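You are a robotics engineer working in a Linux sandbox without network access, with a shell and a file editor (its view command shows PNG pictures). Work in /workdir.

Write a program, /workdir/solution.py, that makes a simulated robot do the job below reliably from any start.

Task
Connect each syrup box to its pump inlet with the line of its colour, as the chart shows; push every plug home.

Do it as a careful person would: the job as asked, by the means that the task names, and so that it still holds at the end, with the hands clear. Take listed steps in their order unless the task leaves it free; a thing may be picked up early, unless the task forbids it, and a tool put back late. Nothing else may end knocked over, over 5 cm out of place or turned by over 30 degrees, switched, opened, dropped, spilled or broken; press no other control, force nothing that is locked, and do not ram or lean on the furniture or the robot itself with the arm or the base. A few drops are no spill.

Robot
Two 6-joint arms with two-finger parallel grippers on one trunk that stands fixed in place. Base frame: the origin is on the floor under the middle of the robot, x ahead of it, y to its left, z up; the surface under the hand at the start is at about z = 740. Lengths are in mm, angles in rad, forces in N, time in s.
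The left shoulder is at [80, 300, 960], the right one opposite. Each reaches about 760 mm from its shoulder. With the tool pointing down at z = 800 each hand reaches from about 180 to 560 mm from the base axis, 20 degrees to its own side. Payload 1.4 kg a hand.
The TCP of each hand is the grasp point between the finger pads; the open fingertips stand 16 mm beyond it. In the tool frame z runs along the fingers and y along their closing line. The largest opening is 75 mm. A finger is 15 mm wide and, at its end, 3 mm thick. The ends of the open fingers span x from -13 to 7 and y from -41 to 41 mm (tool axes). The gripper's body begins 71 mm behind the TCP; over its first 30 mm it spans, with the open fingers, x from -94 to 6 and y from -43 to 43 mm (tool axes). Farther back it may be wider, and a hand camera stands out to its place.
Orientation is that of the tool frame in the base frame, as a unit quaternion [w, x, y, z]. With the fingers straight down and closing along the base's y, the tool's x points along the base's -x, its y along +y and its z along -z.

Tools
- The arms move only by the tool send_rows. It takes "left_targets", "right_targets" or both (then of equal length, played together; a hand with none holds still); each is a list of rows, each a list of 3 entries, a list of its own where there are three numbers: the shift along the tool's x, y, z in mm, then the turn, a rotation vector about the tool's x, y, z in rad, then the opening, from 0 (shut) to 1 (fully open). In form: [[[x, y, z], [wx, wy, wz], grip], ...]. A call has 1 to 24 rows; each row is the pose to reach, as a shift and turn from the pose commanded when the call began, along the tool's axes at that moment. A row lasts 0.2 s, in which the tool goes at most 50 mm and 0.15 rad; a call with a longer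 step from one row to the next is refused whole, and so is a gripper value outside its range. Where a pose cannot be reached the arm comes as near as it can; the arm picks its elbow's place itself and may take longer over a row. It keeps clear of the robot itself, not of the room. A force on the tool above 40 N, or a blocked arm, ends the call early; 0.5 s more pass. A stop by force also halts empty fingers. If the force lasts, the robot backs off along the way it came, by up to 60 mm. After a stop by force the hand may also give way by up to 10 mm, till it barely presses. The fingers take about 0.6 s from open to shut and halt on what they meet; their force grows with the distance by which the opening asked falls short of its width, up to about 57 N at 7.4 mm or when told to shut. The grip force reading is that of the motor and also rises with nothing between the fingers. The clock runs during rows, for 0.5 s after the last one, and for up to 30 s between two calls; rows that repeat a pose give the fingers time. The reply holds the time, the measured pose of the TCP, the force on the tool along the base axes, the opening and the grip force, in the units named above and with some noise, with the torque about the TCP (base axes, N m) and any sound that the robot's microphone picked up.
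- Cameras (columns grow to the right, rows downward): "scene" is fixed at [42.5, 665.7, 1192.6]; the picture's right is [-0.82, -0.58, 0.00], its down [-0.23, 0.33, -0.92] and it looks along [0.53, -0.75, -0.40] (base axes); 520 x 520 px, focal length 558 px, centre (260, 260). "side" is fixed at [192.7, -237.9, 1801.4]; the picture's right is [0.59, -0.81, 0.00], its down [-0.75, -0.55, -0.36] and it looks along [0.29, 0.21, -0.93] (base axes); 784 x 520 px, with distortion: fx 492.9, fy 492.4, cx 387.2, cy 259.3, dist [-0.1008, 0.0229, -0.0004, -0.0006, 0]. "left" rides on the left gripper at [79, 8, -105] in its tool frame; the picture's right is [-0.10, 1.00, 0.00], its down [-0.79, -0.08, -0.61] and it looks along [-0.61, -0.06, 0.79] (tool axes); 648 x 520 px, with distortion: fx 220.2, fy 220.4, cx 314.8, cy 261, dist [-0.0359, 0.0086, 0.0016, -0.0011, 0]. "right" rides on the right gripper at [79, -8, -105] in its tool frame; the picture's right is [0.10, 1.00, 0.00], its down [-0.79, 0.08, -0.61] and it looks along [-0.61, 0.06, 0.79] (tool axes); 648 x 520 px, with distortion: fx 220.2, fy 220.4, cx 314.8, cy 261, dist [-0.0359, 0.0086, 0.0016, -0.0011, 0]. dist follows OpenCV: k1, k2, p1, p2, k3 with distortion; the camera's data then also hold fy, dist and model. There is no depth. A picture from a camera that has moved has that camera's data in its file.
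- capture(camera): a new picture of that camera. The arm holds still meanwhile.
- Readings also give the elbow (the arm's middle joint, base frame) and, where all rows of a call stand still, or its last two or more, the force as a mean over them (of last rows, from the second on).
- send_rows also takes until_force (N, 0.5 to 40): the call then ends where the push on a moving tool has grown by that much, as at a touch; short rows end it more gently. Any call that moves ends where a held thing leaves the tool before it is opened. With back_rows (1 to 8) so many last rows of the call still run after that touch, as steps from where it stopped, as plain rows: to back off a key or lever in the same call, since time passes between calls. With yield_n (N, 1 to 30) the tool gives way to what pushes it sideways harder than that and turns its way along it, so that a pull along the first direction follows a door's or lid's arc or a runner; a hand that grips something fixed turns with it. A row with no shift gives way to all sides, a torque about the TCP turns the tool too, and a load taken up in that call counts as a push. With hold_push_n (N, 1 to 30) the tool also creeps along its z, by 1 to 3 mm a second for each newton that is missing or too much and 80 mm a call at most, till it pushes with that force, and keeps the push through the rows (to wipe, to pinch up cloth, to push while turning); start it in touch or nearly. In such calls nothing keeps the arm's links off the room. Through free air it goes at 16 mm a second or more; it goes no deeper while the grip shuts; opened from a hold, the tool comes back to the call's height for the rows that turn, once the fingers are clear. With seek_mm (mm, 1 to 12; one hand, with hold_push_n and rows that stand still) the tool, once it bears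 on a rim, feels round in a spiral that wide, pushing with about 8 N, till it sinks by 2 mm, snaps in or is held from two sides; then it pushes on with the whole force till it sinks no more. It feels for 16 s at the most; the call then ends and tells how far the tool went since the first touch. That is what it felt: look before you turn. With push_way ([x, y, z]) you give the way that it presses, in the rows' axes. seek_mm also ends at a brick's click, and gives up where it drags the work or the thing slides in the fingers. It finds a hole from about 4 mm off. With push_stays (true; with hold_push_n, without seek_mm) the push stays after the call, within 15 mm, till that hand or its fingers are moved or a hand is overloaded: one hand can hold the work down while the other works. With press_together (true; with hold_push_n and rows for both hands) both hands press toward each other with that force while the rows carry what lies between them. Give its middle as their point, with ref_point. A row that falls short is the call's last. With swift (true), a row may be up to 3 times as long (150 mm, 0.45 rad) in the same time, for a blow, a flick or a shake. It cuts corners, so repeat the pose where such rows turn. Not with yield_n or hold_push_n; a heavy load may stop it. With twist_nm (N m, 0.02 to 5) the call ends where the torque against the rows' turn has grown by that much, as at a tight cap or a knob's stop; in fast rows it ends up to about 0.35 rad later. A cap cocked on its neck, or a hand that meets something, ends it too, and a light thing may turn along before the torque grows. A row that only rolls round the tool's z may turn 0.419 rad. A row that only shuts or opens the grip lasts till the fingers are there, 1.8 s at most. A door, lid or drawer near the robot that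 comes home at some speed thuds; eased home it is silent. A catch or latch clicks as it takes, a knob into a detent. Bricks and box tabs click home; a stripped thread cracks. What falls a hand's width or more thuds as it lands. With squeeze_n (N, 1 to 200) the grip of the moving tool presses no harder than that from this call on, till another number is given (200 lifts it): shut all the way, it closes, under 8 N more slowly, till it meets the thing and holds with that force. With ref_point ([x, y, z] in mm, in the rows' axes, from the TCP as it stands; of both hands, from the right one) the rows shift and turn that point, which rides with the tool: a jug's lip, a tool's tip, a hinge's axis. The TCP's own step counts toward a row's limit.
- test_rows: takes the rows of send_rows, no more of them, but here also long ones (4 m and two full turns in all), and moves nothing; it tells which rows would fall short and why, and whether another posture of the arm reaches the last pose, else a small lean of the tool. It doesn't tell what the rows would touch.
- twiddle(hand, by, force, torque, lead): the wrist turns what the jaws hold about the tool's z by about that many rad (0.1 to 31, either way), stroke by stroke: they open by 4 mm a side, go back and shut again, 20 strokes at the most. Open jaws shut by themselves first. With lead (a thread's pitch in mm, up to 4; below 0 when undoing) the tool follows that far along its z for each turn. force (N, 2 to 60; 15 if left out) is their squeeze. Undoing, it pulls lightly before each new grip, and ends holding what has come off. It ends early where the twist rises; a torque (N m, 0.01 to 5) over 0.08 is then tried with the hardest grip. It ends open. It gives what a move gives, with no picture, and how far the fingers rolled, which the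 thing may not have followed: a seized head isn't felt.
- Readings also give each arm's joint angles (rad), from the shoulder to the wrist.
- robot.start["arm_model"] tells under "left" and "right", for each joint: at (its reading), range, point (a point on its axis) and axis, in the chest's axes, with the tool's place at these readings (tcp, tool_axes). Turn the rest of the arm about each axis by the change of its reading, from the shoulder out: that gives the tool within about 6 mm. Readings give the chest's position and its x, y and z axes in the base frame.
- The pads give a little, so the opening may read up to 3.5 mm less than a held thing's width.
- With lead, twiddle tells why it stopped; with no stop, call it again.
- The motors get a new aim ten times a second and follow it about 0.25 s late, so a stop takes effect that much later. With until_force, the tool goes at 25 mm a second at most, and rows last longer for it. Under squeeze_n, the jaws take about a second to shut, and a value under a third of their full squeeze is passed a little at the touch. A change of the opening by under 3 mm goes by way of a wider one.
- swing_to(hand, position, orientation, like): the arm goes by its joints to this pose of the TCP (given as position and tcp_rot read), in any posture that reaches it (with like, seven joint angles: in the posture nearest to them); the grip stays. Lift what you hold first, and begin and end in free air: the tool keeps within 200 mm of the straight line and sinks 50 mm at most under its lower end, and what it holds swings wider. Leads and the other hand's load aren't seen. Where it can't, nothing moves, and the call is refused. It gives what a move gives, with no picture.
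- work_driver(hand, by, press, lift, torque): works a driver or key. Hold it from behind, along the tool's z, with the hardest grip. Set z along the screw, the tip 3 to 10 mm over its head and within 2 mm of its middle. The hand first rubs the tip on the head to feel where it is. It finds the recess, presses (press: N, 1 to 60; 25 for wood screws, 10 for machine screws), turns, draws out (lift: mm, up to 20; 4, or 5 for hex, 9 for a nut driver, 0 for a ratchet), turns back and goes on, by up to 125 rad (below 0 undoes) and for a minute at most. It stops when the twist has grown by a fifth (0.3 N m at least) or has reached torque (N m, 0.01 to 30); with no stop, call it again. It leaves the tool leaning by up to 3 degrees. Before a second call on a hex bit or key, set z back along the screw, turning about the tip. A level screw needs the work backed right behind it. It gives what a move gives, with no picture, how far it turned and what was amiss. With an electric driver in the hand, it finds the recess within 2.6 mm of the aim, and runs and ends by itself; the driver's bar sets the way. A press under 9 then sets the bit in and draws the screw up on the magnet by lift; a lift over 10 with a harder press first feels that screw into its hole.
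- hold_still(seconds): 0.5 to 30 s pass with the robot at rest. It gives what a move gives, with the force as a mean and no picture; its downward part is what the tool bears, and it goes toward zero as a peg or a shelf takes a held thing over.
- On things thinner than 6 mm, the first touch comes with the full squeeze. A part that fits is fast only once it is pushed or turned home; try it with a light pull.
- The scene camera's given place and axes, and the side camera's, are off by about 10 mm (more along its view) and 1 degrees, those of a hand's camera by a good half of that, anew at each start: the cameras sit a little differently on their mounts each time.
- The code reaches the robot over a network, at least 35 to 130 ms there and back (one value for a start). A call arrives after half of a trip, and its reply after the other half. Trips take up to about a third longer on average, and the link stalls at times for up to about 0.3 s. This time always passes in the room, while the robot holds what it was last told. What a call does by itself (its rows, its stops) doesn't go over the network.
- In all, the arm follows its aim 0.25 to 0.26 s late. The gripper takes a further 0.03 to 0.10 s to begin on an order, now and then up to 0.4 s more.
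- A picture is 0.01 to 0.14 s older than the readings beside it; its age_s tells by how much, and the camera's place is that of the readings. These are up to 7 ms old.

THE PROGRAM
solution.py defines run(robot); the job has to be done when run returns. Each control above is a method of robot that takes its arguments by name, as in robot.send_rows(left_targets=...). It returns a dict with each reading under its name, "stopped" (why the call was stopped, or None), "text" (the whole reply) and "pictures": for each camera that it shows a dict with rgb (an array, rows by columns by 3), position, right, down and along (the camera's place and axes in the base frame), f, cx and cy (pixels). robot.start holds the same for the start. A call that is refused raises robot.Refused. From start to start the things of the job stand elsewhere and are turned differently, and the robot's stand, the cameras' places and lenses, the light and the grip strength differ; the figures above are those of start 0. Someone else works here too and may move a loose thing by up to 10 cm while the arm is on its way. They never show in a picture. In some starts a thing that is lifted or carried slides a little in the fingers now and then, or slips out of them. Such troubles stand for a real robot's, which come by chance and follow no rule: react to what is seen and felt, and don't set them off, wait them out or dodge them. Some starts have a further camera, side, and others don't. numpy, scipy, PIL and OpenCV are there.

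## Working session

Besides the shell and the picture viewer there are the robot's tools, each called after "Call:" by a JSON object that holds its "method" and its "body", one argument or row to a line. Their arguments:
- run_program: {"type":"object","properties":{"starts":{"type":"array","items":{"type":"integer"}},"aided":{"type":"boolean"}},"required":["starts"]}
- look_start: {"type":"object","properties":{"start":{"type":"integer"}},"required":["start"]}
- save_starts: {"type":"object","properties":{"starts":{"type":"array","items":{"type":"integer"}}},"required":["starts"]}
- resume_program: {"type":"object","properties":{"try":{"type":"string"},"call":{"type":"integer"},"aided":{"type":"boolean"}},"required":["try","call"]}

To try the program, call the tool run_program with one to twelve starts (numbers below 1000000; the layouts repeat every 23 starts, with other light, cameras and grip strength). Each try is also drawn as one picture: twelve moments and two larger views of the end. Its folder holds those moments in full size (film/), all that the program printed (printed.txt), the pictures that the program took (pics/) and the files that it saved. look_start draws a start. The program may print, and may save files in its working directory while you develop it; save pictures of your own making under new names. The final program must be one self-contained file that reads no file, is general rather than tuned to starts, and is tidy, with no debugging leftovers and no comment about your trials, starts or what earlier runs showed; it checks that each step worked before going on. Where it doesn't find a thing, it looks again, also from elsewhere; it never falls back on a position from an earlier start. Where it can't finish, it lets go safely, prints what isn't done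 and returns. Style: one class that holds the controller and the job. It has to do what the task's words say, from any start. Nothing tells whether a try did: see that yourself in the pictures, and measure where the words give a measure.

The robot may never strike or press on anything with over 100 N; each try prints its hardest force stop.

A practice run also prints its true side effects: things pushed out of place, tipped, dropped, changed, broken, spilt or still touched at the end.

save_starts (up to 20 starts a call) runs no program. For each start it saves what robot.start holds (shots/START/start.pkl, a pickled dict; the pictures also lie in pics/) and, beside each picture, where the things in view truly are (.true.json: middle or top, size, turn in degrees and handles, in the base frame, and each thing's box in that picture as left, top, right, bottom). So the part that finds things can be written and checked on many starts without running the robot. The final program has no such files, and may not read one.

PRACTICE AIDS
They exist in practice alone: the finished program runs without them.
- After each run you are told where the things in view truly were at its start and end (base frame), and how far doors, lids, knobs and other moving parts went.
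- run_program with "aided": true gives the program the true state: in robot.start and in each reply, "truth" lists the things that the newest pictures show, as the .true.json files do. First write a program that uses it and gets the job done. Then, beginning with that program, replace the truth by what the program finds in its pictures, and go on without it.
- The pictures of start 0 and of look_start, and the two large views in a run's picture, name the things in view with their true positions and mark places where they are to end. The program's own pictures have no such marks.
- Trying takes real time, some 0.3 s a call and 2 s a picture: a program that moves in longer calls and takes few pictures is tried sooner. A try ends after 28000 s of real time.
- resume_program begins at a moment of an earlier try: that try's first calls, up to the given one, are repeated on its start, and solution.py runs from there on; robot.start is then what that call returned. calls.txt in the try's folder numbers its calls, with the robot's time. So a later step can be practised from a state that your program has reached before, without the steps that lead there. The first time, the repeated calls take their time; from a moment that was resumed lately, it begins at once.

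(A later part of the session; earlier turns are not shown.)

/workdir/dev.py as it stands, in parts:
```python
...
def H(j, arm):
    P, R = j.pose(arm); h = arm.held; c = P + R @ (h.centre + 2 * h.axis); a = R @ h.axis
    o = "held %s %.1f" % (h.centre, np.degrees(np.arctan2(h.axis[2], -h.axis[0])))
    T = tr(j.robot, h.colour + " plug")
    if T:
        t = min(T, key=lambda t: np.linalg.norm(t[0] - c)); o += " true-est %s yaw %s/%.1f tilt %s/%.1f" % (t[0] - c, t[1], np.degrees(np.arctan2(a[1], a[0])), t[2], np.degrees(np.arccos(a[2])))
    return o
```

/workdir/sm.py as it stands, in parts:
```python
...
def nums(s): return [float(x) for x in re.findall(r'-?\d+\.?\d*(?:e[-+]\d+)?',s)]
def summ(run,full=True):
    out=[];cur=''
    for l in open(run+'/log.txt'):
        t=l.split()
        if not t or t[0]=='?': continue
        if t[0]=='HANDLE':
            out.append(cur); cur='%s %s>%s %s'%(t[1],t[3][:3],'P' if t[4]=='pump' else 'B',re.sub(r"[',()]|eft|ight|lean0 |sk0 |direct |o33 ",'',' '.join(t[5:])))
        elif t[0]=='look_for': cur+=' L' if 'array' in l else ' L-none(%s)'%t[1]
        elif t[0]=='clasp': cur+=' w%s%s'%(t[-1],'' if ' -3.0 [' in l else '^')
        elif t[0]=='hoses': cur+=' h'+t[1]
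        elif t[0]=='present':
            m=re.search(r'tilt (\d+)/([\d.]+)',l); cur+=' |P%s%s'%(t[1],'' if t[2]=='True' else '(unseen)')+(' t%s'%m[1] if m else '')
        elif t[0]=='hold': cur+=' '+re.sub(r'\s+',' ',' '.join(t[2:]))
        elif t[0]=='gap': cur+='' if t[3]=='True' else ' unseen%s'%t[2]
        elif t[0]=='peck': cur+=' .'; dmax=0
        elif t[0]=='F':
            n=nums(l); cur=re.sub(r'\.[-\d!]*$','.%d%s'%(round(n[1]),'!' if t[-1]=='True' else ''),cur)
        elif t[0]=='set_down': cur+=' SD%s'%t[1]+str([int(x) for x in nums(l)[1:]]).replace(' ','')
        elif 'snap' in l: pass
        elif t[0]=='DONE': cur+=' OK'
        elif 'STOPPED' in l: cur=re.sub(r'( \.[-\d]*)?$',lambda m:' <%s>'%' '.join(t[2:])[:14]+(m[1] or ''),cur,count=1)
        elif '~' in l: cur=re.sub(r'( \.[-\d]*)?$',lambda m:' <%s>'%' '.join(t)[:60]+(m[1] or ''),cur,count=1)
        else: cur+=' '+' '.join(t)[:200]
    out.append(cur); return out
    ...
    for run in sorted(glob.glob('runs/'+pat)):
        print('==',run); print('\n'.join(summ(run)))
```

Call:
{"method": "run_program", "body": {
  "starts": [1,2,5,6,7,8,9,10,14,15,16,19],
  "aided": true
}}

```text
start 1: the program ran to its end; ended at 774 s after 524 calls; force stops 0; side effects: none; picture: runs/015_start1/film.png
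truly, at the start (base frame, mm): red line middle [416.0, 26.0, 744.0]; red plug middle [420.0, 324.0, 749.0], turned 165.0 degrees; red plug middle [383.0, -270.0, 749.0], turned -17.0 degrees; yellow line middle [496.0, 115.0, 744.0]; yellow plug middle [492.0, 418.0, 749.0], turned 1.0 degrees; yellow plug middle [498.0, -186.0, 749.0], turned -180.0 degrees; blue line middle [331.0, 138.0, 744.0]; blue plug middle [324.0, 440.0, 749.0], turned 9.0 degrees; blue plug middle [338.0, -164.0, 749.0], turned 4.0 degrees; orange line middle [433.0, 233.0, 744.0]; orange plug middle [417.0, 535.0, 749.0], turned 3.0 degrees; orange plug middle [446.0, -69.0, 749.0], turned -178.0 degrees; green line middle [421.0, 135.0, 747.0]; green plug middle [398.0, 429.0, 749.0], turned 170.0 degrees; green plug middle [528.0, -144.0, 749.0], turned 18.0 degrees; ginger syrup box middle [617.0, -295.0, 807.0], turned -91.0 degrees
truly, at the end (base frame, mm): red line middle [392.0, 324.0, 759.0]; red plug middle [533.0, 485.0, 785.0], turned -67.0 degrees; red plug middle [529.0, 163.0, 784.0], turned -100.0 degrees; yellow line middle [488.0, 168.0, 770.0]; yellow plug middle [533.0, 360.0, 785.0], turned -85.0 degrees; yellow plug middle [533.0, 116.0, 785.0], turned 89.0 degrees; blue line middle [399.0, 128.0, 757.0]; blue plug middle [533.0, 254.0, 785.0], turned -2.0 degrees; blue plug middle [533.0, -34.0, 785.0], turned -92.0 degrees; orange line middle [419.0, 55.0, 758.0]; orange plug middle [533.0, 209.0, 785.0], turned -90.0 degrees; orange plug middle [532.0, -160.0, 785.0], turned -96.0 degrees; green line middle [404.0, -96.0, 757.0]; green plug middle [533.0, 70.0, 785.0], turned 87.0 degrees; green plug middle [528.0, -293.0, 785.0], turned 89.0 degrees; lemon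 syrup box middle [621.0, 360.0, 807.0], turned -90.0 degrees
Not done: red line not home in the pump

start 2: the program ran to its end; ended at 748 s after 501 calls; force stops 0; side effects: none; picture: runs/015_start2/film.png
truly, at the start (base frame, mm): red line middle [415.0, -122.0, 746.0]; red plug middle [417.0, 175.0, 749.0], turned -163.0 degrees; red plug middle [395.0, -420.0, 749.0], turned -1.0 degrees; yellow line middle [503.0, -36.0, 744.0]; yellow plug middle [497.0, 266.0, 749.0], turned 1.0 degrees; yellow plug middle [508.0, -338.0, 749.0], turned -180.0 degrees; blue line middle [335.0, -65.0, 744.0]; blue plug middle [336.0, 237.0, 749.0], turned 7.0 degrees; blue plug middle [335.0, -367.0, 749.0], turned 2.0 degrees; orange line middle [443.0, 65.0, 744.0]; orange plug middle [447.0, 368.0, 749.0], turned -1.0 degrees; orange plug middle [435.0, -236.0, 749.0], turned 171.0 degrees; green line middle [408.0, -94.0, 744.0]; green plug middle [372.0, 204.0, 749.0], turned 1.0 degrees; green plug middle [441.0, -391.0, 749.0], turned 7.0 degrees; cola syrup box middle [605.0, 343.0, 807.0], turned -86.0 degrees
truly, at the end (base frame, mm): red line middle [407.0, 120.0, 767.0]; red plug middle [517.0, 336.0, 784.0], turned -94.0 degrees; red plug middle [533.0, 12.0, 785.0], turned 103.0 degrees; yellow line middle [401.0, 74.0, 764.0]; yellow plug middle [527.0, 230.0, 785.0], turned 84.0 degrees; yellow plug middle [533.0, -34.0, 785.0], turned 91.0 degrees; blue line middle [405.0, -16.0, 770.0]; blue plug middle [532.0, 104.0, 785.0], turned -86.0 degrees; blue plug middle [532.0, -185.0, 785.0], turned -94.0 degrees; orange line middle [410.0, -100.0, 763.0]; orange plug middle [532.0, 58.0, 785.0], turned -89.0 degrees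; orange plug middle [532.0, -310.0, 785.0], turned -91.0 degrees; green line middle [392.0, -250.0, 758.0]; green plug middle [533.0, -80.0, 785.0], turned -88.0 degrees; green plug middle [516.0, -435.0, 785.0], turned -101.0 degrees; cola syrup box middle [605.0, 343.0, 807.0], turned -86.0 degrees
Every plug snapped home.

start 5: the program ran to its end; ended at 633 s after 432 calls; force stops 3, the hardest at 47 N; side effects: none; picture: runs/015_start5/film.png
truly, at the start (base frame, mm): red line middle [395.0, -163.0, 744.0]; red plug middle [366.0, 138.0, 749.0], turned -175.0 degrees; red plug middle [426.0, -463.0, 749.0], turned 6.0 degrees; yellow line middle [443.0, -70.0, 744.0]; yellow plug middle [438.0, 232.0, 749.0], turned 1.0 degrees; yellow plug middle [446.0, -372.0, 749.0], turned -180.0 degrees; blue line middle [283.0, -40.0, 744.0]; blue plug middle [280.0, 262.0, 749.0], turned 8.0 degrees; blue plug middle [287.0, -342.0, 749.0], turned 3.0 degrees; orange line middle [408.0, 7.0, 744.0]; orange plug middle [399.0, 309.0, 749.0], turned 2.0 degrees; orange plug middle [413.0, -295.0, 749.0], turned -179.0 degrees; green line middle [333.0, 9.0, 744.0]; green plug middle [331.0, 311.0, 749.0], turned -180.0 degrees; green plug middle [337.0, -293.0, 749.0], turned 1.0 degrees; tonic syrup box middle [570.0, -185.0, 807.0], turned -90.0 degrees
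truly, at the end (base frame, mm): red line middle [363.0, 135.0, 765.0]; red plug middle [483.0, 346.0, 784.0], turned -81.0 degrees; red plug middle [483.0, 12.0, 785.0], turned 92.0 degrees; yellow line middle [400.0, 23.0, 762.0]; yellow plug middle [482.0, 211.0, 785.0], turned 89.0 degrees; yellow plug middle [483.0, -34.0, 785.0], turned 95.0 degrees; blue line middle [356.0, -7.0, 760.0]; blue plug middle [483.0, 104.0, 785.0], turned -83.0 degrees; blue plug middle [482.0, -185.0, 785.0], turned -91.0 degrees; orange line middle [375.0, -90.0, 757.0]; orange plug middle [483.0, 59.0, 785.0], turned -86.0 degrees; orange plug middle [483.0, -310.0, 785.0], turned -91.0 degrees; green line middle [351.0, -253.0, 759.0]; green plug middle [483.0, -80.0, 785.0], turned -60.0 degrees; green plug middle [482.0, -435.0, 785.0], turned -88.0 degrees; cola syrup box middle [571.0, 346.0, 807.0], turned -90.0 degrees
Every plug snapped home.

start 6: the program ran to its end; ended at 594 s after 398 calls; force stops 0; side effects: none; picture: runs/015_start6/film.png
truly, at the start (base frame, mm): red line middle [368.0, -71.0, 744.0]; red plug middle [368.0, 231.0, 749.0], turned 180.0 degrees; red plug middle [369.0, -373.0, 749.0], turned 1.0 degrees; yellow line middle [453.0, 20.0, 744.0]; yellow plug middle [459.0, 322.0, 749.0], turned -1.0 degrees; yellow plug middle [444.0, -282.0, 749.0], turned 178.0 degrees; blue line middle [282.0, -110.0, 744.0]; blue plug middle [292.0, 192.0, 749.0], turned 6.0 degrees; blue plug middle [273.0, -412.0, 749.0], turned 1.0 degrees; orange line middle [397.0, 20.0, 744.0]; orange plug middle [398.0, 322.0, 749.0], turned 0.0 degrees; orange plug middle [394.0, -282.0, 749.0], turned 179.0 degrees; green line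 middle [316.0, 31.0, 744.0]; green plug middle [318.0, 333.0, 749.0], turned 179.0 degrees; green plug middle [316.0, -271.0, 749.0], turned 0.0 degrees; tonic syrup box middle [570.0, -135.0, 807.0], turned -90.0 degrees
truly, at the end (base frame, mm): red line middle [343.0, 213.0, 763.0]; red plug middle [483.0, 385.0, 785.0], turned 88.0 degrees; red plug middle [482.0, 62.0, 785.0], turned 93.0 degrees; yellow line middle [360.0, 93.0, 759.0]; yellow plug middle [482.0, 260.0, 785.0], turned 68.0 degrees; yellow plug middle [483.0, 16.0, 785.0], turned -96.0 degrees; blue line middle [339.0, -1.0, 759.0]; blue plug middle [483.0, 154.0, 785.0], turned 80.0 degrees; blue plug middle [482.0, -135.0, 785.0], turned -91.0 degrees; orange line middle [362.0, -49.0, 760.0]; orange plug middle [483.0, 108.0, 785.0], turned 84.0 degrees; orange plug middle [482.0, -260.0, 784.0], turned 104.0 degrees; green line middle [353.0, -199.0, 759.0]; green plug middle [483.0, -30.0, 785.0], turned -87.0 degrees; green plug middle [482.0, -385.0, 785.0], turned 97.0 degrees; mango syrup box middle [571.0, -260.0, 807.0], turned -90.0 degrees
Every plug snapped home.

start 7: the program ran to its end; ended at 694 s after 476 calls; force stops 0; side effects: none; picture: runs/015_start7/film.png
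truly, at the start (base frame, mm): red line middle [367.0, 85.0, 744.0]; red plug middle [368.0, 387.0, 749.0], turned 179.0 degrees; red plug middle [368.0, -217.0, 749.0], turned 1.0 degrees; yellow line middle [450.0, 209.0, 744.0]; yellow plug middle [465.0, 511.0, 749.0], turned -2.0 degrees; yellow plug middle [434.0, -92.0, 749.0], turned 177.0 degrees; blue line middle [293.0, 26.0, 744.0]; blue plug middle [274.0, 328.0, 749.0], turned 9.0 degrees; blue plug middle [313.0, -275.0, 749.0], turned 5.0 degrees; orange line middle [407.0, 110.0, 744.0]; orange plug middle [403.0, 412.0, 749.0], turned 1.0 degrees; orange plug middle [407.0, -192.0, 749.0], turned 180.0 degrees; green line middle [304.0, 147.0, 744.0]; green plug middle [288.0, 449.0, 749.0], turned -177.0 degrees; green plug middle [321.0, -155.0, 749.0], turned 4.0 degrees; ginger syrup box middle [561.0, -299.0, 807.0], turned -100.0 degrees
truly, at the end (base frame, mm): red line middle [380.0, 262.0, 770.0]; red plug middle [482.0, 485.0, 785.0], turned -89.0 degrees; red plug middle [482.0, 162.0, 785.0], turned 91.0 degrees; yellow line middle [370.0, 209.0, 764.0]; yellow plug middle [483.0, 360.0, 785.0], turned -92.0 degrees; yellow plug middle [482.0, 116.0, 785.0], turned -88.0 degrees; blue line middle [359.0, 121.0, 767.0]; blue plug middle [482.0, 254.0, 785.0], turned -78.0 degrees; blue plug middle [483.0, -35.0, 785.0], turned -91.0 degrees; orange line middle [380.0, 68.0, 759.0]; orange plug middle [482.0, 208.0, 785.0], turned -90.0 degrees; orange plug middle [481.0, -159.0, 785.0], turned -93.0 degrees; green line middle [394.0, -45.0, 766.0]; green plug middle [482.0, 71.0, 785.0], turned 87.0 degrees; green plug middle [475.0, -284.0, 785.0], turned 85.0 degrees; ginger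 syrup box middle [562.0, -299.0, 807.0], turned -100.0 degrees
Every plug snapped home.

start 8: the program ran to its end; ended at 756 s after 485 calls; force stops 0; side effects: none; picture: runs/015_start8/film.png
truly, at the start (base frame, mm): red line middle [367.0, -115.0, 744.0]; red plug middle [368.0, 187.0, 749.0], turned 179.0 degrees; red plug middle [368.0, -417.0, 749.0], turned 1.0 degrees; yellow line middle [442.0, -127.0, 744.0]; yellow plug middle [440.0, 175.0, 749.0], turned 1.0 degrees; yellow plug middle [443.0, -429.0, 749.0], turned 180.0 degrees; blue line middle [276.0, -128.0, 744.0]; blue plug middle [282.0, 174.0, 749.0], turned 6.0 degrees; blue plug middle [270.0, -430.0, 749.0], turned 1.0 degrees; orange line middle [420.0, 16.0, 744.0]; orange plug middle [423.0, 318.0, 749.0], turned 0.0 degrees; orange plug middle [414.0, -286.0, 749.0], turned 179.0 degrees; green line middle [318.0, -103.0, 744.0]; green plug middle [320.0, 199.0, 749.0], turned 179.0 degrees; green plug middle [317.0, -405.0, 749.0], turned 0.0 degrees; tonic syrup box middle [570.0, -235.0, 807.0], turned -90.0 degrees
truly, at the end (base frame, mm): red line middle [381.0, 59.0, 764.0]; red plug middle [483.0, 284.0, 785.0], turned -90.0 degrees; red plug middle [483.0, -38.0, 785.0], turned 91.0 degrees; yellow line middle [356.0, 7.0, 765.0]; yellow plug middle [482.0, 160.0, 785.0], turned -89.0 degrees; yellow plug middle [482.0, -84.0, 785.0], turned 81.0 degrees; blue line middle [355.0, -56.0, 762.0]; blue plug middle [483.0, 54.0, 785.0], turned -81.0 degrees; blue plug middle [482.0, -236.0, 785.0], turned -93.0 degrees; orange line middle [382.0, -133.0, 760.0]; orange plug middle [483.0, 9.0, 785.0], turned -89.0 degrees; orange plug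 middle [483.0, -360.0, 785.0], turned 93.0 degrees; green line middle [370.0, -254.0, 766.0]; green plug middle [482.0, -129.0, 785.0], turned 84.0 degrees; green plug middle [473.0, -478.0, 785.0], turned 87.0 degrees; cola syrup box middle [571.0, 285.0, 807.0], turned -90.0 degrees
Every plug snapped home.

start 9: the program ran to its end; ended at 621 s after 415 calls; force stops 0; side effects: none; picture: runs/015_start9/film.png
truly, at the start (base frame, mm): red line middle [455.0, -146.0, 744.0]; red plug middle [410.0, 152.0, 749.0], turned -173.0 degrees; red plug middle [498.0, -444.0, 749.0], turned 5.0 degrees; yellow line middle [479.0, -93.0, 747.0]; yellow plug middle [521.0, 207.0, 749.0], turned -12.0 degrees; yellow plug middle [453.0, -393.0, 749.0], turned 171.0 degrees; blue line middle [334.0, -20.0, 744.0]; blue plug middle [345.0, 281.0, 749.0], turned 5.0 degrees; blue plug middle [323.0, -322.0, 749.0], turned 0.0 degrees; orange line middle [490.0, 37.0, 744.0]; orange plug middle [460.0, 338.0, 749.0], turned 5.0 degrees; orange plug middle [517.0, -263.0, 749.0], turned -175.0 degrees; green line middle [366.0, -118.0, 744.0]; green plug middle [367.0, 185.0, 749.0], turned 179.0 degrees; green plug middle [367.0, -419.0, 749.0], turned 1.0 degrees; tonic syrup box middle [620.0, -185.0, 807.0], turned -90.0 degrees
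truly, at the end (base frame, mm): red line middle [441.0, 95.0, 765.0]; red plug middle [517.0, 333.0, 785.0], turned 103.0 degrees; red plug middle [533.0, 12.0, 785.0], turned 91.0 degrees; yellow line middle [413.0, 23.0, 764.0]; yellow plug middle [533.0, 210.0, 785.0], turned -90.0 degrees; yellow plug middle [533.0, -34.0, 785.0], turned 94.0 degrees; blue line middle [405.0, -6.0, 762.0]; blue plug middle [532.0, 104.0, 785.0], turned -87.0 degrees; blue plug middle [532.0, -185.0, 785.0], turned -94.0 degrees; orange line middle [437.0, -78.0, 763.0]; orange plug middle [532.0, 58.0, 785.0], turned 73.0 degrees; orange plug middle [531.0, -309.0, 785.0], turned -90.0 degrees; green line middle [413.0, -228.0, 760.0]; green plug middle [533.0, -80.0, 785.0], turned 87.0 degrees; green plug middle [532.0, -435.0, 785.0], turned -146.0 degrees; cola syrup box middle [602.0, 356.0, 807.0], turned -75.0 degrees
Every plug snapped home.

start 10: the program ran to its end; ended at 1059 s after 748 calls; force stops 0; side effects: none; picture: runs/015_start10/film.png
truly, at the start (base frame, mm): red line middle [366.0, -116.0, 746.0]; red plug middle [368.0, 186.0, 749.0], turned 179.0 degrees; red plug middle [368.0, -417.0, 749.0], turned 1.0 degrees; yellow line middle [454.0, -116.0, 744.0]; yellow plug middle [452.0, 186.0, 749.0], turned 1.0 degrees; yellow plug middle [453.0, -418.0, 749.0], turned 180.0 degrees; blue line middle [282.0, -171.0, 744.0]; blue plug middle [289.0, 131.0, 749.0], turned 6.0 degrees; blue plug middle [274.0, -473.0, 749.0], turned 1.0 degrees; orange line middle [412.0, -64.0, 744.0]; orange plug middle [413.0, 238.0, 749.0], turned 0.0 degrees; orange plug middle [409.0, -366.0, 749.0], turned 179.0 degrees; green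 line middle [381.0, -211.0, 744.0]; green plug middle [333.0, 86.0, 749.0], turned -172.0 degrees; green plug middle [417.0, -509.0, 749.0], turned 9.0 degrees; cola syrup box middle [548.0, 289.0, 807.0], turned -91.0 degrees
truly, at the end (base frame, mm): red line middle [374.0, 65.0, 760.0]; red plug middle [478.0, 280.0, 785.0], turned -88.0 degrees; red plug middle [483.0, -38.0, 785.0], turned -91.0 degrees; yellow line middle [360.0, 12.0, 756.0]; yellow plug middle [415.0, 238.0, 749.0], turned 0.0 degrees; yellow plug middle [483.0, -84.0, 785.0], turned 92.0 degrees; blue line middle [358.0, -65.0, 757.0]; blue plug middle [483.0, 54.0, 785.0], turned -62.0 degrees; blue plug middle [483.0, -235.0, 785.0], turned -93.0 degrees; orange line middle [376.0, -136.0, 758.0]; orange plug middle [483.0, 9.0, 785.0], turned -89.0 degrees; orange plug middle [481.0, -360.0, 785.0], turned -92.0 degrees; green line middle [352.0, -304.0, 757.0]; green plug middle [483.0, -130.0, 785.0], turned 76.0 degrees; green plug middle [482.0, -485.0, 785.0], turned -106.0 degrees; mango syrup box middle [570.0, -360.0, 807.0], turned -90.0 degrees
Not done: yellow line not home in its box

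start 14: the program ran to its end; ended at 810 s after 478 calls; force stops 0; side effects: none; picture: runs/015_start14/film.png
truly, at the start (base frame, mm): red line middle [443.0, -119.0, 746.0]; red plug middle [430.0, 177.0, 749.0], turned -166.0 degrees; red plug middle [416.0, -415.0, 749.0], turned 179.0 degrees; yellow line middle [503.0, -130.0, 744.0]; yellow plug middle [501.0, 173.0, 749.0], turned 1.0 degrees; yellow plug middle [503.0, -432.0, 749.0], turned 180.0 degrees; blue line middle [340.0, -96.0, 744.0]; blue plug middle [343.0, 206.0, 749.0], turned 7.0 degrees; blue plug middle [337.0, -398.0, 749.0], turned 2.0 degrees; orange line middle [471.0, 2.0, 750.0]; orange plug middle [393.0, 282.0, 749.0], turned 9.0 degrees; orange plug middle [447.0, -281.0, 749.0], turned 157.0 degrees; green line middle [474.0, -23.0, 747.0]; green plug middle [452.0, 267.0, 749.0], turned -164.0 degrees; green plug middle [379.0, -294.0, 749.0], turned -32.0 degrees; tonic syrup box middle [620.0, -235.0, 807.0], turned -90.0 degrees
truly, at the end (base frame, mm): red line middle [398.0, -121.0, 758.0]; red plug middle [441.0, 19.0, 749.0], turned 173.0 degrees; red plug middle [532.0, -38.0, 785.0], turned -93.0 degrees; yellow line middle [491.0, 65.0, 751.0]; yellow plug middle [487.0, 335.0, 750.0], turned 162.0 degrees; yellow plug middle [532.0, -84.0, 785.0], turned 89.0 degrees; blue line middle [316.0, -65.0, 741.0]; blue plug middle [399.0, -34.0, 749.0], turned -137.0 degrees; blue plug middle [513.0, -95.0, 752.0], turned -55.0 degrees; orange line middle [413.0, -179.0, 752.0]; orange plug middle [425.0, 108.0, 749.0], turned 2.0 degrees; orange plug middle [532.0, -361.0, 785.0], turned -90.0 degrees; green line middle [417.0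, -288.0, 758.0]; green plug middle [533.0, -130.0, 785.0], turned -91.0 degrees; green plug middle [531.0, -491.0, 785.0], turned -95.0 degrees; cola syrup box middle [620.0, 285.0, 807.0], turned -90.0 degrees
Not done: red line not home in its box; yellow line not home in its box; blue line not home in its box; blue line not home in the pump; orange line not home in the pump

start 15: the program ran to its end; ended at 789 s after 530 calls; force stops 2, the hardest at 40 N; side effects: none; picture: runs/015_start15/film.png
truly, at the start (base frame, mm): red line middle [312.0, 140.0, 745.0]; red plug middle [303.0, 440.0, 749.0], turned 176.0 degrees; red plug middle [364.0, -156.0, 749.0], turned 7.0 degrees; yellow line middle [472.0, -41.0, 745.0]; yellow plug middle [468.0, 260.0, 749.0], turned 0.0 degrees; yellow plug middle [449.0, -340.0, 749.0], turned 171.0 degrees; blue line middle [354.0, 143.0, 744.0]; blue plug middle [395.0, 441.0, 749.0], turned -10.0 degrees; blue plug middle [294.0, -151.0, 749.0], turned 174.0 degrees; orange line middle [456.0, 95.0, 744.0]; orange plug middle [453.0, 397.0, 749.0], turned 180.0 degrees; orange plug middle [484.0, -205.0, 749.0], turned 4.0 degrees; green line middle [298.0, 45.0, 745.0]; green plug middle [278.0, 346.0, 749.0], turned 6.0 degrees; green plug middle [327.0, -255.0, 749.0], turned -178.0 degrees; syrup pump unit middle [570.0, 112.0, 800.0], turned -90.0 degrees
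truly, at the end (base frame, mm): red line middle [356.0, 236.0, 762.0]; red plug middle [482.0, 434.0, 785.0], turned -81.0 degrees; red plug middle [482.0, 112.0, 785.0], turned 94.0 degrees; yellow line middle [411.0, 124.0, 761.0]; yellow plug middle [482.0, 310.0, 785.0], turned 90.0 degrees; yellow plug middle [482.0, 66.0, 785.0], turned 91.0 degrees; blue line middle [357.0, 106.0, 761.0]; blue plug middle [482.0, 204.0, 785.0], turned 89.0 degrees; blue plug middle [483.0, -85.0, 785.0], turned 85.0 degrees; orange line middle [356.0, -14.0, 757.0]; orange plug middle [482.0, 158.0, 785.0], turned 88.0 degrees; orange plug middle [482.0, -210.0, 785.0], turned -112.0 degrees; green line middle [353.0, -154.0, 757.0]; green plug middle [482.0, 20.0, 785.0], turned -71.0 degrees; green plug middle [483.0, -341.0, 785.0], turned -95.0 degrees; ginger syrup box middle [571.0, -342.0, 807.0], turned -90.0 degrees
Every plug snapped home.

start 16: the program ran to its end; ended at 728 s after 491 calls; force stops 0; side effects: none; picture: runs/015_start16/film.png
truly, at the start (base frame, mm): red line middle [419.0, 33.0, 745.0]; red plug middle [482.0, 325.0, 749.0], turned 160.0 degrees; red plug middle [418.0, -267.0, 749.0], turned 1.0 degrees; yellow line middle [495.0, 92.0, 744.0]; yellow plug middle [498.0, 394.0, 749.0], turned 3.0 degrees; yellow plug middle [489.0, -210.0, 749.0], turned 179.0 degrees; blue line middle [345.0, 66.0, 744.0]; blue plug middle [345.0, 368.0, 749.0], turned 8.0 degrees; blue plug middle [346.0, -236.0, 749.0], turned 3.0 degrees; orange line middle [438.0, 161.0, 744.0]; orange plug middle [405.0, 461.0, 749.0], turned 4.0 degrees; orange plug middle [443.0, -139.0, 749.0], turned 170.0 degrees; green line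 middle [382.0, 65.0, 744.0]; green plug middle [383.0, 367.0, 749.0], turned 179.0 degrees; green plug middle [382.0, -237.0, 749.0], turned 1.0 degrees; syrup pump unit middle [620.0, 112.0, 800.0], turned -90.0 degrees
truly, at the end (base frame, mm): red line middle [429.0, 215.0, 762.0]; red plug middle [527.0, 437.0, 785.0], turned -88.0 degrees; red plug middle [533.0, 112.0, 785.0], turned -90.0 degrees; yellow line middle [405.0, 135.0, 762.0]; yellow plug middle [532.0, 310.0, 785.0], turned -91.0 degrees; yellow plug middle [533.0, 66.0, 785.0], turned 151.0 degrees; blue line middle [394.0, 43.0, 757.0]; blue plug middle [532.0, 204.0, 785.0], turned -24.0 degrees; blue plug middle [533.0, -86.0, 785.0], turned -94.0 degrees; orange line middle [428.0, 19.0, 765.0]; orange plug middle [532.0, 158.0, 785.0], turned -90.0 degrees; orange plug middle [532.0, -210.0, 785.0], turned 91.0 degrees; green line middle [425.0, -105.0, 767.0]; green plug middle [533.0, 20.0, 785.0], turned 85.0 degrees; green plug middle [513.0, -339.0, 785.0], turned 93.0 degrees; lemon syrup box middle [621.0, 310.0, 807.0], turned -90.0 degrees
Every plug snapped home.

start 19: the program ran to its end; ended at 731 s after 464 calls; force stops 0; side effects: none; picture: runs/015_start19/film.png
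truly, at the start (base frame, mm): red line middle [465.0, -194.0, 744.0]; red plug middle [420.0, 105.0, 749.0], turned -172.0 degrees; red plug middle [512.0, -492.0, 749.0], turned 9.0 degrees; yellow line middle [479.0, -64.0, 745.0]; yellow plug middle [486.0, 237.0, 749.0], turned -10.0 degrees; yellow plug middle [518.0, -363.0, 749.0], turned -166.0 degrees; blue line middle [345.0, -65.0, 744.0]; blue plug middle [345.0, 237.0, 749.0], turned 6.0 degrees; blue plug middle [345.0, -367.0, 749.0], turned 2.0 degrees; orange line middle [491.0, 10.0, 744.0]; orange plug middle [471.0, 310.0, 749.0], turned -5.0 degrees; orange plug middle [517.0, -290.0, 749.0], turned -177.0 degrees; green line middle [399.0, -48.0, 744.0]; green plug middle [408.0, 254.0, 749.0], turned 178.0 degrees; green plug middle [391.0, -350.0, 749.0], turned -1.0 degrees; ginger syrup box middle [620.0, -435.0, 807.0], turned -90.0 degrees
truly, at the end (base frame, mm): red line middle [434.0, 103.0, 766.0]; red plug middle [506.0, 340.0, 785.0], turned -83.0 degrees; red plug middle [533.0, 13.0, 785.0], turned 91.0 degrees; yellow line middle [429.0, 14.0, 767.0]; yellow plug middle [523.0, 210.0, 785.0], turned -88.0 degrees; yellow plug middle [532.0, -34.0, 785.0], turned -88.0 degrees; blue line middle [433.0, -49.0, 775.0]; blue plug middle [533.0, 104.0, 785.0], turned -77.0 degrees; blue plug middle [533.0, -185.0, 785.0], turned -94.0 degrees; orange line middle [442.0, -84.0, 760.0]; orange plug middle [533.0, 59.0, 785.0], turned 87.0 degrees; orange plug middle [533.0, -310.0, 785.0], turned -91.0 degrees; green line middle [434.0, -205.0, 763.0]; green plug middle [532.0, -79.0, 785.0], turned 88.0 degrees; green plug middle [532.0, -435.0, 785.0], turned -91.0 degrees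; cola syrup box middle [594.0, 348.0, 807.0], turned -85.0 degrees
Every plug snapped home.
```

```bash
cd /workdir; python3 - <<'E'
s=open('sm.py').read()
s=s.replace("""        elif t[0]=='hold': cur+=' '+re.sub(r'\\s+',' ',' '.join(t[2:]))""","""        elif t[0]=='hold':
            n=nums(l)
            if abs(n[1])>5 or abs(n[3])>3 or abs(n[4])>2.5: cur+=' H(%d,%d,%d)'%(n[1],n[3],n[4])
        elif t[0].startswith('[['): pass""")
s=s.replace("(' t%s'%m[1] if m else '')","(' t%s'%m[1] if m and abs(int(m[1])-90)>3 else '')")
s=s.replace("n=nums(l); cur=re.sub(r'\\.[-\\d!]*$'","n=nums(l)\n            if n[0]<0: cur+=' pull%d'%n[1]; continue\n            cur=re.sub(r'\\.[-\\d!]*$'")
s=s.replace("print('==',run); print('\\n'.join(summ(run)))","""L=[l for l in summ(run) if l]; easy=lambda l: re.search(r'L( h[\\d.]+)? w[\\d.^]+ \\|P\\d+( \\.\\d+)? \\.\\d+! OK$',l)
        print('\\n==',run,end=' '); print(''.join(' '+l.split()[1] if easy(l) else '\\n'+l+' ;' for l in L))""")
open('sm.py','w').write(s)
E
python3 sm.py '015*' | cut -c1-420
```

```text
== runs/015_start1 
30 blu>P l 1 40 0.0 L w16.4 |P38 . <stopped in row> <stopped in row> <stopped in row> .15! OK ;
62 yel>P l 1 40 lean10 sk13 o35 0.8 L w0.2 PICK FAILED ;
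77 yel>B l 1 40 sk-13 o35 0.4 L w16.2 |P85 <stopped in row> .13! OK ;
106 ora>P l 1 40 0.0 L w16.7 |P114 .3 .3 .3 .3 .3 . .4 .3 <stopped in row> <stopped in row> <stopped in row> <stopped in row> .15! OK ;
180 blu>B l 1 40 0.0 L w16.4 |P189 . .4 .3 .19! OK ; gre>P
248 red>B l 1 40 0.0 L w16.2 |P256 <stopped in row> .13! OK ;
277 gre>B r 1 40 lean20 sk13 o35 1.1 L h17.0 w16.8 |P285 H(0,3,0) . .3 .3 . <stopped in row> .10! OK ;
318 red>P l 1 40 0.0 L h10.0 w16.3^ INSERT FAILED 326 SD326[402,100,749,0,16] ;
335 yel>P r 1 40 lean10 0.3 L w16.7 |P344(unseen) .3 <stopped in row> .14! OK ;
372 ora>B r 1 40 0.0 L w16.7 |P380 <stopped in row> .15! OK ;
401 red>P l 1 40 0.0 L w16.7 |P409 .3 .3 .3 .3 <stopped in row> <stopped in row> <stopped in row> <stopped in row> .11 pull9 INSERT FAILED 453 ;
458 red>P push_home at 0.8958333333333334 [-8.36 0.47 0.58] <stopped in row> <stopped in row> <stopped in row> ;
480 red>P push_home at 0.8541666666666666 [-7.82 0.15 0.22] <stopped in row> <stopped in row> <stopped in row> ;
502 red>P push_home at 0.7916666666666666 [-7.93 0.37 -0.04] <stopped in row> <stopped in row> <stopped in row> END 773.4 [('red', 'pump')] ;

== runs/015_start10 
32 blu>P r 1 40 0.0 L w16.5 |P41 H(0,6,0) H(0,-3,0) . .3 .3 .3 .3 .3 .3 .3 .3 .18! OK ;
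107 blu>B r 1 40 0.0 L w16.4 |P115 <stopped in row> <stopped in row> <stopped in row> .16! OK ;
140 yel>P r 1 40 lean10 0.3 L w16.5 |P148 H(0,3,-3) .4 .4 .4 .4 <stopped in row> .7 pull5 INSERT FAILED 188 ;
193 yel>P push_home at 0.8541666666666666 [-8.77 0.1 0.34] ; ora>P
238 yel>B l 1 40 lean-10 0.3 L w0.0 PICK FAILED ; red>P
278 gre>P r 1 40 0.0 L w16.4 |P287 <stopped in row> .13! OK ;
308 ora>B r 1 40 0.0 L w16.3 |P316 .4 <stopped in row> .11! OK ;
342 gre>B r 1 40 0.0 L w16.6 |P350 <stopped in row> .13! OK ;
371 yel>B l 1 40 lean-10 sk-13 o35 2.8 L w0.0 PICK FAILED ;
383 red>B l 1 40 lean10 sk-13 o35 0.8 L w16.4 |P391 <stopped in row> <stopped in row> <stopped in row> <stopped in row> <stopped in row> <stopped in row> .27 pull26 INSERT FAILED 417 ;
422 red>B push_home at 0.9583333333333334 [-0.88 -0.71 -1.49] <stopped in row> TUG 440 yellow [460.99 223.39 748.7 ] [448. 152. 740.] [-106.58 -68.38 -0. ] left width 4.1 ;
451 yel>B l 1 40 sk-13 o35 0.4 L w16.4 |P459 H(0,0,3) <stopped in row> .4 <stopped in row> <stopped in row> <stopped in row> <stopped in row> .7 pull-9 |P489 t84 <stopped in row> <stopped in row> <stopped in row> <stopped in row> .7 pull-5 |P512 t83 <stopped in row> <stopped in row> <stopped in row> <stopped in row> .10 pull-4 |P535 t83 <stopped in row> <stopped in row> <stopped in row> <stopped in row> .11 pull0 |P5

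== runs/015_start14 
31 blu>P l 1 40 lean10 sk-13 o35 0.8 L w16.3 |P39(unseen) unseen42 unseen44 H(0,0,-3) INSERT FAILED 45 SD45[16] ;
53 blu>B r 1 40 0.0 L w16.6 |P61(unseen) unseen64 unseen66 H(0,0,-3) INSERT FAILED 67 SD67[16] ;
75 yel>P r 1 40 lean10 0.3 L w16.5 |P83(unseen) unseen86 unseen88 INSERT FAILED 89 SD89[511,-420,749,-75,16] ;
98 yel>P r 1 40 0.0 L w0.0 PICK FAILED ;
110 blu>P l 1 40 0.0 L w16.8 |P118 t101 H(12,8,0) . . . . INSERT FAILED 128 SD128[432,-20,749,-45,16] ;
137 red>P r 1 40 0.0 L w16.8 |P145 . .17! OK ;
166 yel>B l 1 40 lean-10 sk-13 o35 0.8 L w16.0 |P174(unseen) unseen177 unseen179 INSERT FAILED 180 SD180[509,260,749,60,16] ;
189 ora>P l 1 40 lean10 0.3 L w16.5 |P197(unseen) unseen200 unseen202 INSERT FAILED 203 SD203[390,320,749,90,16] ;
212 yel>P r 1 40 lean10 0.3 L w16.1 |P220 <stopped in row> .12! OK ;
241 ora>P l 1 40 0.0 L w16.5 |P249(unseen) unseen252 unseen254 INSERT FAILED 255 SD255[390,320,749,90,16] ;
264 ora>B r 1 40 sk13 o35 0.4 L w16.6 |P272 <stopped in row> .12! OK ;
293 gre>B r 1 40 sk13 o35 0.4 L w16.5 |P301 <stopped in row> .27! OK ;
324 blu>B r 1 40 lean-20 sk13 o35 1.1 L L L PICK FAILED ;
335 yel>B l 1 40 lean-10 sk-13 o35 0.8 L w16.5 |P343(unseen) H(6,-2,0) unseen346 unseen348 INSERT FAILED 349 SD349[491,380,749,90,16] ;
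358 yel>B l 1 40 lean-10 0.3 L w16.4 |P366(unseen) unseen369 unseen371 INSERT FAILED 372 SD372[491,380,749,75,16] ;
381 gre>P r 1 40 0.0 L L h11.0 w14.7^ |P392 H(0,5,0) H(0,-4,1) .3 .3 .3 .3 <stopped in row> <stopped in row> .11 pull9 INSERT FAILED 434 ;
439 gre>P push_home at 0.8125 [-5.74 0.63 0.49] <stopped in row> <stopped in row> ;
459 yel>B l 1 40 0.0 L w16.3 |P467(unseen) unseen470 unseen472 INSERT FAILED 473 SD473[492,360,749,75,16] END 809.7 [('red', 'red'), ('yellow', 'yellow'), ('blue', 'blue'), ('blue', 'pump'), ('orange', 'pump')] ;

== runs/015_start15 
30 gre>P l 1 40 0.0 L h11.0 w16.4^ |P38 H(0,0,-2) <stopped in row> .13! OK ;
61 blu>B l 1 40 0.0 L w16.8 |P70 H(0,4,0) H(0,-5,2) . .4 .3 .3 .3 .4 .16 pull4 INSERT FAILED 120 ;
125 blu>B push_home at 0.8958333333333334 [-4.12 0.6 -3. ] ;
136 blu>B push_home at 0.8125 [-7.83 0.48 -4.14] ;
147 ora>P l 1 40 lean-20 0.7 L w16.7 |P155 <stopped in row> .13! OK ;
176 yel>P r 1 40 lean20 sk13 o35 1.1 L w16.6 |P185 H(0,-3,0) .3 <stopped in row> .13! OK ;
213 red>P l 1 40 0.0 L h10.0 w16.5^ |P222 <stopped in row> .13! OK ;
244 gre>B r 1 40 0.0 L w16.6 |P252 <stopped in row> <stopped in row> <stopped in row> <stopped in row> <stopped in row> .29! OK ;
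279 yel>B l 1 10 sk-13 o35 relay 3.7 L w16.6 SD285[431,240,749,90,16] ;
294 yel>B l 1 40 lean-10 sk-26 o39 1.2 L w16.7 |P302 H(2,5,0) H(6,-7,2) . <stopped in row> <stopped in row> <stopped in row> .11 pull10 INSERT FAILED 326 ;
331 yel>B push_home at 0.9583333333333334 [-0.4 -0.12 -0.83] <stopped in row> ;
349 blu>P l 1 40 0.0 L <stopped in row> w21.6 w16.6^ |P361 .3 . <stopped in row> .11! OK ;
388 red>B l 1 40 0.0 L <stopped in row> w16.2 |P397 <stopped in row> .12! OK TUG 418 orange [ 490.8 -222.5 749.02] [422. -74. 740.] [-121.24 63.42 -0. ] left <#423 ~ left hand out of reach, approached as far as the arm > width 3.2 ;
431 ora>B r 1 40 0.0 L w16.5 |P439 <stopped in row> .12! OK ;
460 blu>B l 1 40 0.0 L h10.0 w16.5^ |P469 t80 H(4,3,0) .3 .3 .3 .3 .3 .3 .3 .21! OK END 788.9 [] ;

== runs/015_start16 
 <#13 ~ the left wrist leant on something, up to 5 N> ;
31 blu>P l 1 40 0.0 L w16.4 |P39 <stopped in row> .13! OK ; gre>P
88 yel>P r 1 40 lean10 sk13 o35 0.8 L w16.1 |P97 H(0,-3,0) .23! OK ;
119 ora>P l 1 40 0.0 L w16.4 |P127 <stopped in row> .14! OK ;
149 blu>B r 1 40 0.0 L w16.4 |P157 H(0,-4,0) . .18! OK ;
178 gre>B r 1 40 0.0 L w16.4 |P186 <stopped in row> <stopped in row> .13! OK ;
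210 red>B l 1 40 0.0 L h10.0 w16.5^ |P218 <stopped in row> .13! OK ;
239 red>P l 1 40 0.0 L h10.0 w16.4^ INSERT FAILED 247 SD247[430,120,749,30,16] ;
256 yel>B l 1 40 lean-10 sk26 o39 1.2 L w16.8 |P264 . . <stopped in row> .14! OK ;
287 red>P l 1 40 0.0 L w16.3 |P295 <stopped in row> .15! OK ;
317 ora>B l 1 25 lean10 relay 3.8 L-none(320) PICK FAILED ;
325 ora>B r -1 25 relay 4.0 L w12.6 PICK FAILED TUG 337 orange [422.6 -80.5 748.86] [448. -24. 740.] [15.72 63.2 -0. ] right width 4.6 ;
348 ora>B l 1 10 relay 3.8 L w16.6 SD355[389,-100,749,-60,16] ;
364 ora>B r 1 40 sk26 o39 0.9 L w16.8 |P372 t84 . .2 .2 .3 .3 .2 .3 .2 .2 .3 .2 .2 .3 .3 INSERT FAILED 454 SD454[16] ;
462 ora>B r 1 40 0.0 L w16.5 |P470 <stopped in row> .13! OK END 728.4 [] ;

== runs/015_start19 
31 blu>P l 1 40 sk-13 o35 0.4 L w16.5 |P39 H(6,0,0) . .17! OK ;
60 blu>B r 1 40 0.0 L w16.6 |P68 <stopped in row> <stopped in row> .14! OK ;
91 red>P r 1 40 lean10 0.3 L w16.4 |P100 . .3 .3 .3 .18! OK ;
136 ora>P l 1 40 lean-10 0.3 L w16.5 |P144 <stopped in row> .14! OK ;
166 yel>P r 1 40 lean10 0.3 L w16.3 |P174 H(4,-5,2) . .3 .3 .3 .3 .3 H(6,-3,0) . .3 .3 .3 .3 .4 H(6,-2,0) . .3 .3 .3 INSERT FAILED 258 SD258[483,-380,749,-90,16] ;
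267 yel>B l 1 40 sk-13 o35 0.4 L w16.5 |P275 <stopped in row> .15! OK ;
297 gre>P l 1 40 0.0 L w16.5 |P306 . .20! OK ;
327 gre>B r 1 40 0.0 L w16.2 |P335 <stopped in row> .12! OK ;
356 yel>P r 1 40 lean10 0.3 L w16.3 |P364 . . .18! OK ;
386 ora>B r 1 40 lean10 sk13 o35 0.8 L w16.4 |P394 H(0,-4,0) <stopped in row> <stopped in row> .15! OK ;
418 red>B r 1 25 relay 3.5 L h10.0 w16.2^ SD425[443,120,749,75,16] ;
434 red>B l 1 40 sk-26 o39 0.9 L h16.0 w16.6 |P442 H(0,-3,0) . <stopped in row> .13! OK END 730.5 [] ;

== runs/015_start2 
30 blu>P l 1 40 sk-13 o35 0.4 L w16.9 |P38 . <stopped in row> .12! OK ;
60 blu>B r 1 40 0.0 L w16.6 |P68 .3 <stopped in row> .15! OK ;
94 gre>P r 1 40 0.0 L PICK FAILED ; ora>P
130 yel>P r 1 40 lean10 sk13 o35 0.8 L w16.3 |P138 H(0,5,0) . .14 pull6 INSERT FAILED 158 ;
163 yel>P push_home at 0.7916666666666666 [-6.21 -0.09 0.26] ;
181 red>P r 1 40 0.0 L w16.3 |P190 . .18! OK ;
211 gre>B r 1 40 0.0 L w16.5 |P219 <stopped in row> <stopped in row> <stopped in row> <stopped in row> .25! OK ;
244 gre>P r 1 40 0.0 L w16.5 |P253 .3 .3 .3 .3 .3 .3 .3 .3 .2 .2 .3 .3 .3 INSERT FAILED 334 SD334[421,-180,749,-75,16] ;
343 yel>B l 1 40 sk-26 o39 0.9 L w16.5 |P351 .3 . <stopped in row> .11! OK ; gre>P
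407 ora>B r 1 40 lean10 0.3 L w16.3 |P415 <stopped in row> .12! OK ;
436 red>B l 1 10 sk-13 o35 relay 3.7 L w16.8 SD442[441,160,749,75,16] ;
451 red>B l 1 40 sk-26 o39 0.9 L w16.5 INSERT FAILED 458 SD458[441,160,749,75,16] ;
467 red>B l 1 40 0.0 L w16.4 |P475 .3 <stopped in row> .12! OK END 748.1 [] ;

== runs/015_start5  blu>P
59 blu>B r 1 40 0.0 L w16.6 |P67 . <stopped in row> .12! OK ; red>P
118 yel>P r 1 40 lean10 0.3 L w16.1 |P126 H(6,0,0) . .18! OK ; gre>P
176 ora>P l 1 40 0.0 L w16.4 |P184 <stopped in row> .13! OK ;
205 gre>B r 1 40 0.0 L <stopped in row> PICK FAILED ;
216 ora>B r 1 40 0.0 L w16.3 |P224 . <stopped in row> <stopped in row> .13! OK ;
248 yel>B l 1 40 sk-26 o39 0.9 L w16.7 |P256 <stopped in row> <stopped in row> <stopped in row> <stopped in row> .14! OK ;
281 red>B r 1 25 relay 3.5 L h14.0 w16.2^ SD288[370,120,749,75,16] ;
297 red>B l 1 40 sk-26 o39 0.9 L w16.7 |P305 t79 H(0,4,0) <stopped in row> <stopped in row> <stopped in row> <stopped in row> <stopped in row> .33 pull32 INSERT FAILED 331 ;
336 red>B push_home at 0.8541666666666666 [-4.37 -1.52 -2.29] <stopped in row> <stopped in row> <stopped in row> <stopped in row> ;
359 red>B push_home at 0.9166666666666666 [-0.95 -0.61 -1.91] <stopped in row> ;
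377 gre>B r 1 40 2.0 L <stopped in row> PICK FAILED TUG 388 green [ 338.24 -352.56 748.82] [ 298. -324. 740.] [ 2.32 39.88 0. ] right width 3.7 ;
399 gre>B r 1 40 0.0 L <stopped in row> w22.7 w16.5^ |P411 <stopped in row> .13! OK END 632.8 [] ;

== runs/015_start6 
30 blu>P r 1 40 0.0 L w16.4 |P39 .4 .4 .4 .21! OK ;
74 gre>B r 1 40 sk13 o35 0.4 L w16.9 |P82 <stopped in row> <stopped in row> <stopped in row> .12! OK ;
105 gre>P r 1 40 0.0 L w16.7 |P114 <stopped in row> .14! OK ; yel>P
163 ora>P l 1 40 0.0 L w16.3 |P171 <stopped in row> .13! OK ;
193 blu>B r 1 40 lean-10 0.3 L w16.6 |P201 <stopped in row> .15! OK ;
222 red>P r 1 40 0.0 L h10.0 w16.6^ |P232 t96 H(0,7,0) . <stopped in row> .7 pull4 INSERT FAILED 253 ;
258 red>P push_home at 1.0 [-8.47 0.15 -0.05] <stopped in row> <stopped in row> <stopped in row> ;
280 red>P push_home at 0.9583333333333334 [-6.99 0.79 0.77] <stopped in row> ;
298 yel>B l 1 40 lean-10 0.3 L w16.5 |P306 <stopped in row> .15! OK ;
328 red>B l 1 40 lean10 sk-26 o39 1.2 L w16.3 |P336 . <stopped in row> <stopped in row> <stopped in row> .13! OK ;
360 ora>B r 1 40 lean10 0.3 L w16.3 |P368 <stopped in row> .2 <stopped in row> <stopped in row> <stopped in row> <stopped in row> .12! OK END 594.0 [] ;

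== runs/015_start7 
31 gre>P l 1 40 0.0 L w16.2 |P39 . .17! OK ;
60 blu>P l 1 40 0.0 L w16.3 |P68 . .3 <stopped in row> <stopped in row> .14! OK ;
97 yel>P l 1 40 lean10 sk13 o35 0.8 L h20.0 w16.3 |P106 H(6,-3,0) . . . .3 .3 .17! OK ; blu>B
168 red>P l 1 40 0.0 L w16.7 |P178 <stopped in row> .12! OK ;
199 ora>P l 1 40 0.0 L w16.4 |P207 <stopped in row> <stopped in row> <stopped in row> .12! OK ;
230 yel>B l 1 40 lean-10 0.3 L w16.4 |P238 <stopped in row> <stopped in row> <stopped in row> .8 pull7 INSERT FAILED 260 ;
265 yel>B push_home at 0.8958333333333334 [-6.94 0.24 0.39] <stopped in row> ;
283 red>B l 1 40 0.0 L w16.0 |P292 <stopped in row> .14! OK ;
313 gre>B r 1 40 0.0 L w16.3 |P321 . <stopped in row> .12! OK ;
343 ora>B r 1 40 sk26 o39 0.9 L w16.2 |P351 .2 .3 .3 .3 .3 .3 .3 .3 .3 .3 .3 .3 .3 INSERT FAILED 432 SD432[405,-200,749,-75,16] ;
441 ora>B r 1 40 0.0 L h20.0 w16.6 |P449 H(0,-4,0) H(6,-2,0) .3 <stopped in row> .13! OK END 694.2 [] ;

== runs/015_start8  blu>P
62 gre>P r 1 40 0.0 L w16.5 |P71 .3 .3 <stopped in row> .14! OK ;
102 yel>P r 1 40 lean10 0.3 L w16.5 |P110 H(0,6,0) .19! OK ;
130 ora>B r 1 40 lean10 0.3 L w16.3 |P138 <stopped in row> <stopped in row> <stopped in row> <stopped in row> .14! OK ;
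163 blu>B r 1 40 0.0 L w16.6 |P171 <stopped in row> <stopped in row> <stopped in row> <stopped in row> .11 pull10 INSERT FAILED 193 ;
198 blu>B push_home at 0.8125 [ 0.54 0.67 -1.72] <stopped in row> ; red>P ora>P
275 yel>B l 1 40 lean-10 0.3 L w16.7 INSERT FAILED 282 SD282[431,200,749,75,16] ;
291 gre>B r 1 40 0.0 L w16.5 |P299 <stopped in row> <stopped in row> .27! OK ;
322 yel>B l 1 40 0.0 L w16.5 INSERT FAILED 329 SD329[418,200,749,75,16] ;
338 red>B r 1 25 relay 3.5 L w16.2 SD345[358,200,749,75,16] ;
354 red>B l 1 40 lean10 0.3 L w16.7 |P362 .3 .2 .2 .2 .3 H(0,0,6) <stopped in row> .9 pull-19 |P412 t78 H(-6,2,0) INSERT FAILED 413 SD413[378,240,749,75,16] ;
422 red>B l 1 40 0.0 L w16.4 |P430 .2 <stopped in row> .14! OK ;
456 yel>B l 1 40 sk-13 o35 0.4 L h20.0 w16.7 |P464 H(2,-5,0) <stopped in row> .14! OK END 755.7 [] ;

== runs/015_start9 
31 blu>P l 1 40 sk-13 o35 0.4 L w16.5 |P39 . <stopped in row> .13! OK ;
61 blu>B r 1 40 0.0 L w16.6 |P69 <stopped in row> <stopped in row> .13! OK ; gre>P
119 red>P r 1 40 lean10 0.3 L w16.0 |P128 . .18! OK ;
149 yel>P r 1 40 0.0 L w16.1 |P157 . .17! OK ;
178 gre>B r 1 40 0.0 L w16.2 |P186 <stopped in row> .12! OK ;
207 yel>B l 1 40 lean-10 sk-13 o35 0.8 L w16.5 |P215 . .3 .3 .3 <stopped in row> .13! OK ;
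252 ora>P l 1 40 lean-10 0.3 L w16.3 |P260 <stopped in row> .15! OK ;
282 red>B r 1 25 relay 3.5 L w16.7 SD289[412,180,749,75,16] ;
297 ora>B r 1 40 lean20 sk26 o39 1.5 L w16.6 |P305 <stopped in row> <stopped in row> <stopped in row> <stopped in row> .11 pull10 INSERT FAILED 328 ;
333 ora>B push_home at 0.9375 [-2.15 1.23 -1.05] <stopped in row> <stopped in row> ;
354 ora>B push_home at 0.9375 [ 0.51 0.2 -0.28] ;
370 red>B r 1 25 relay 3.5 L w16.5 SD377[392,180,749,75,16] ;
386 red>B l 1 40 sk-13 o35 0.4 L w16.4 |P394 <stopped in row> .13! OK END 621.4 [] ;
```

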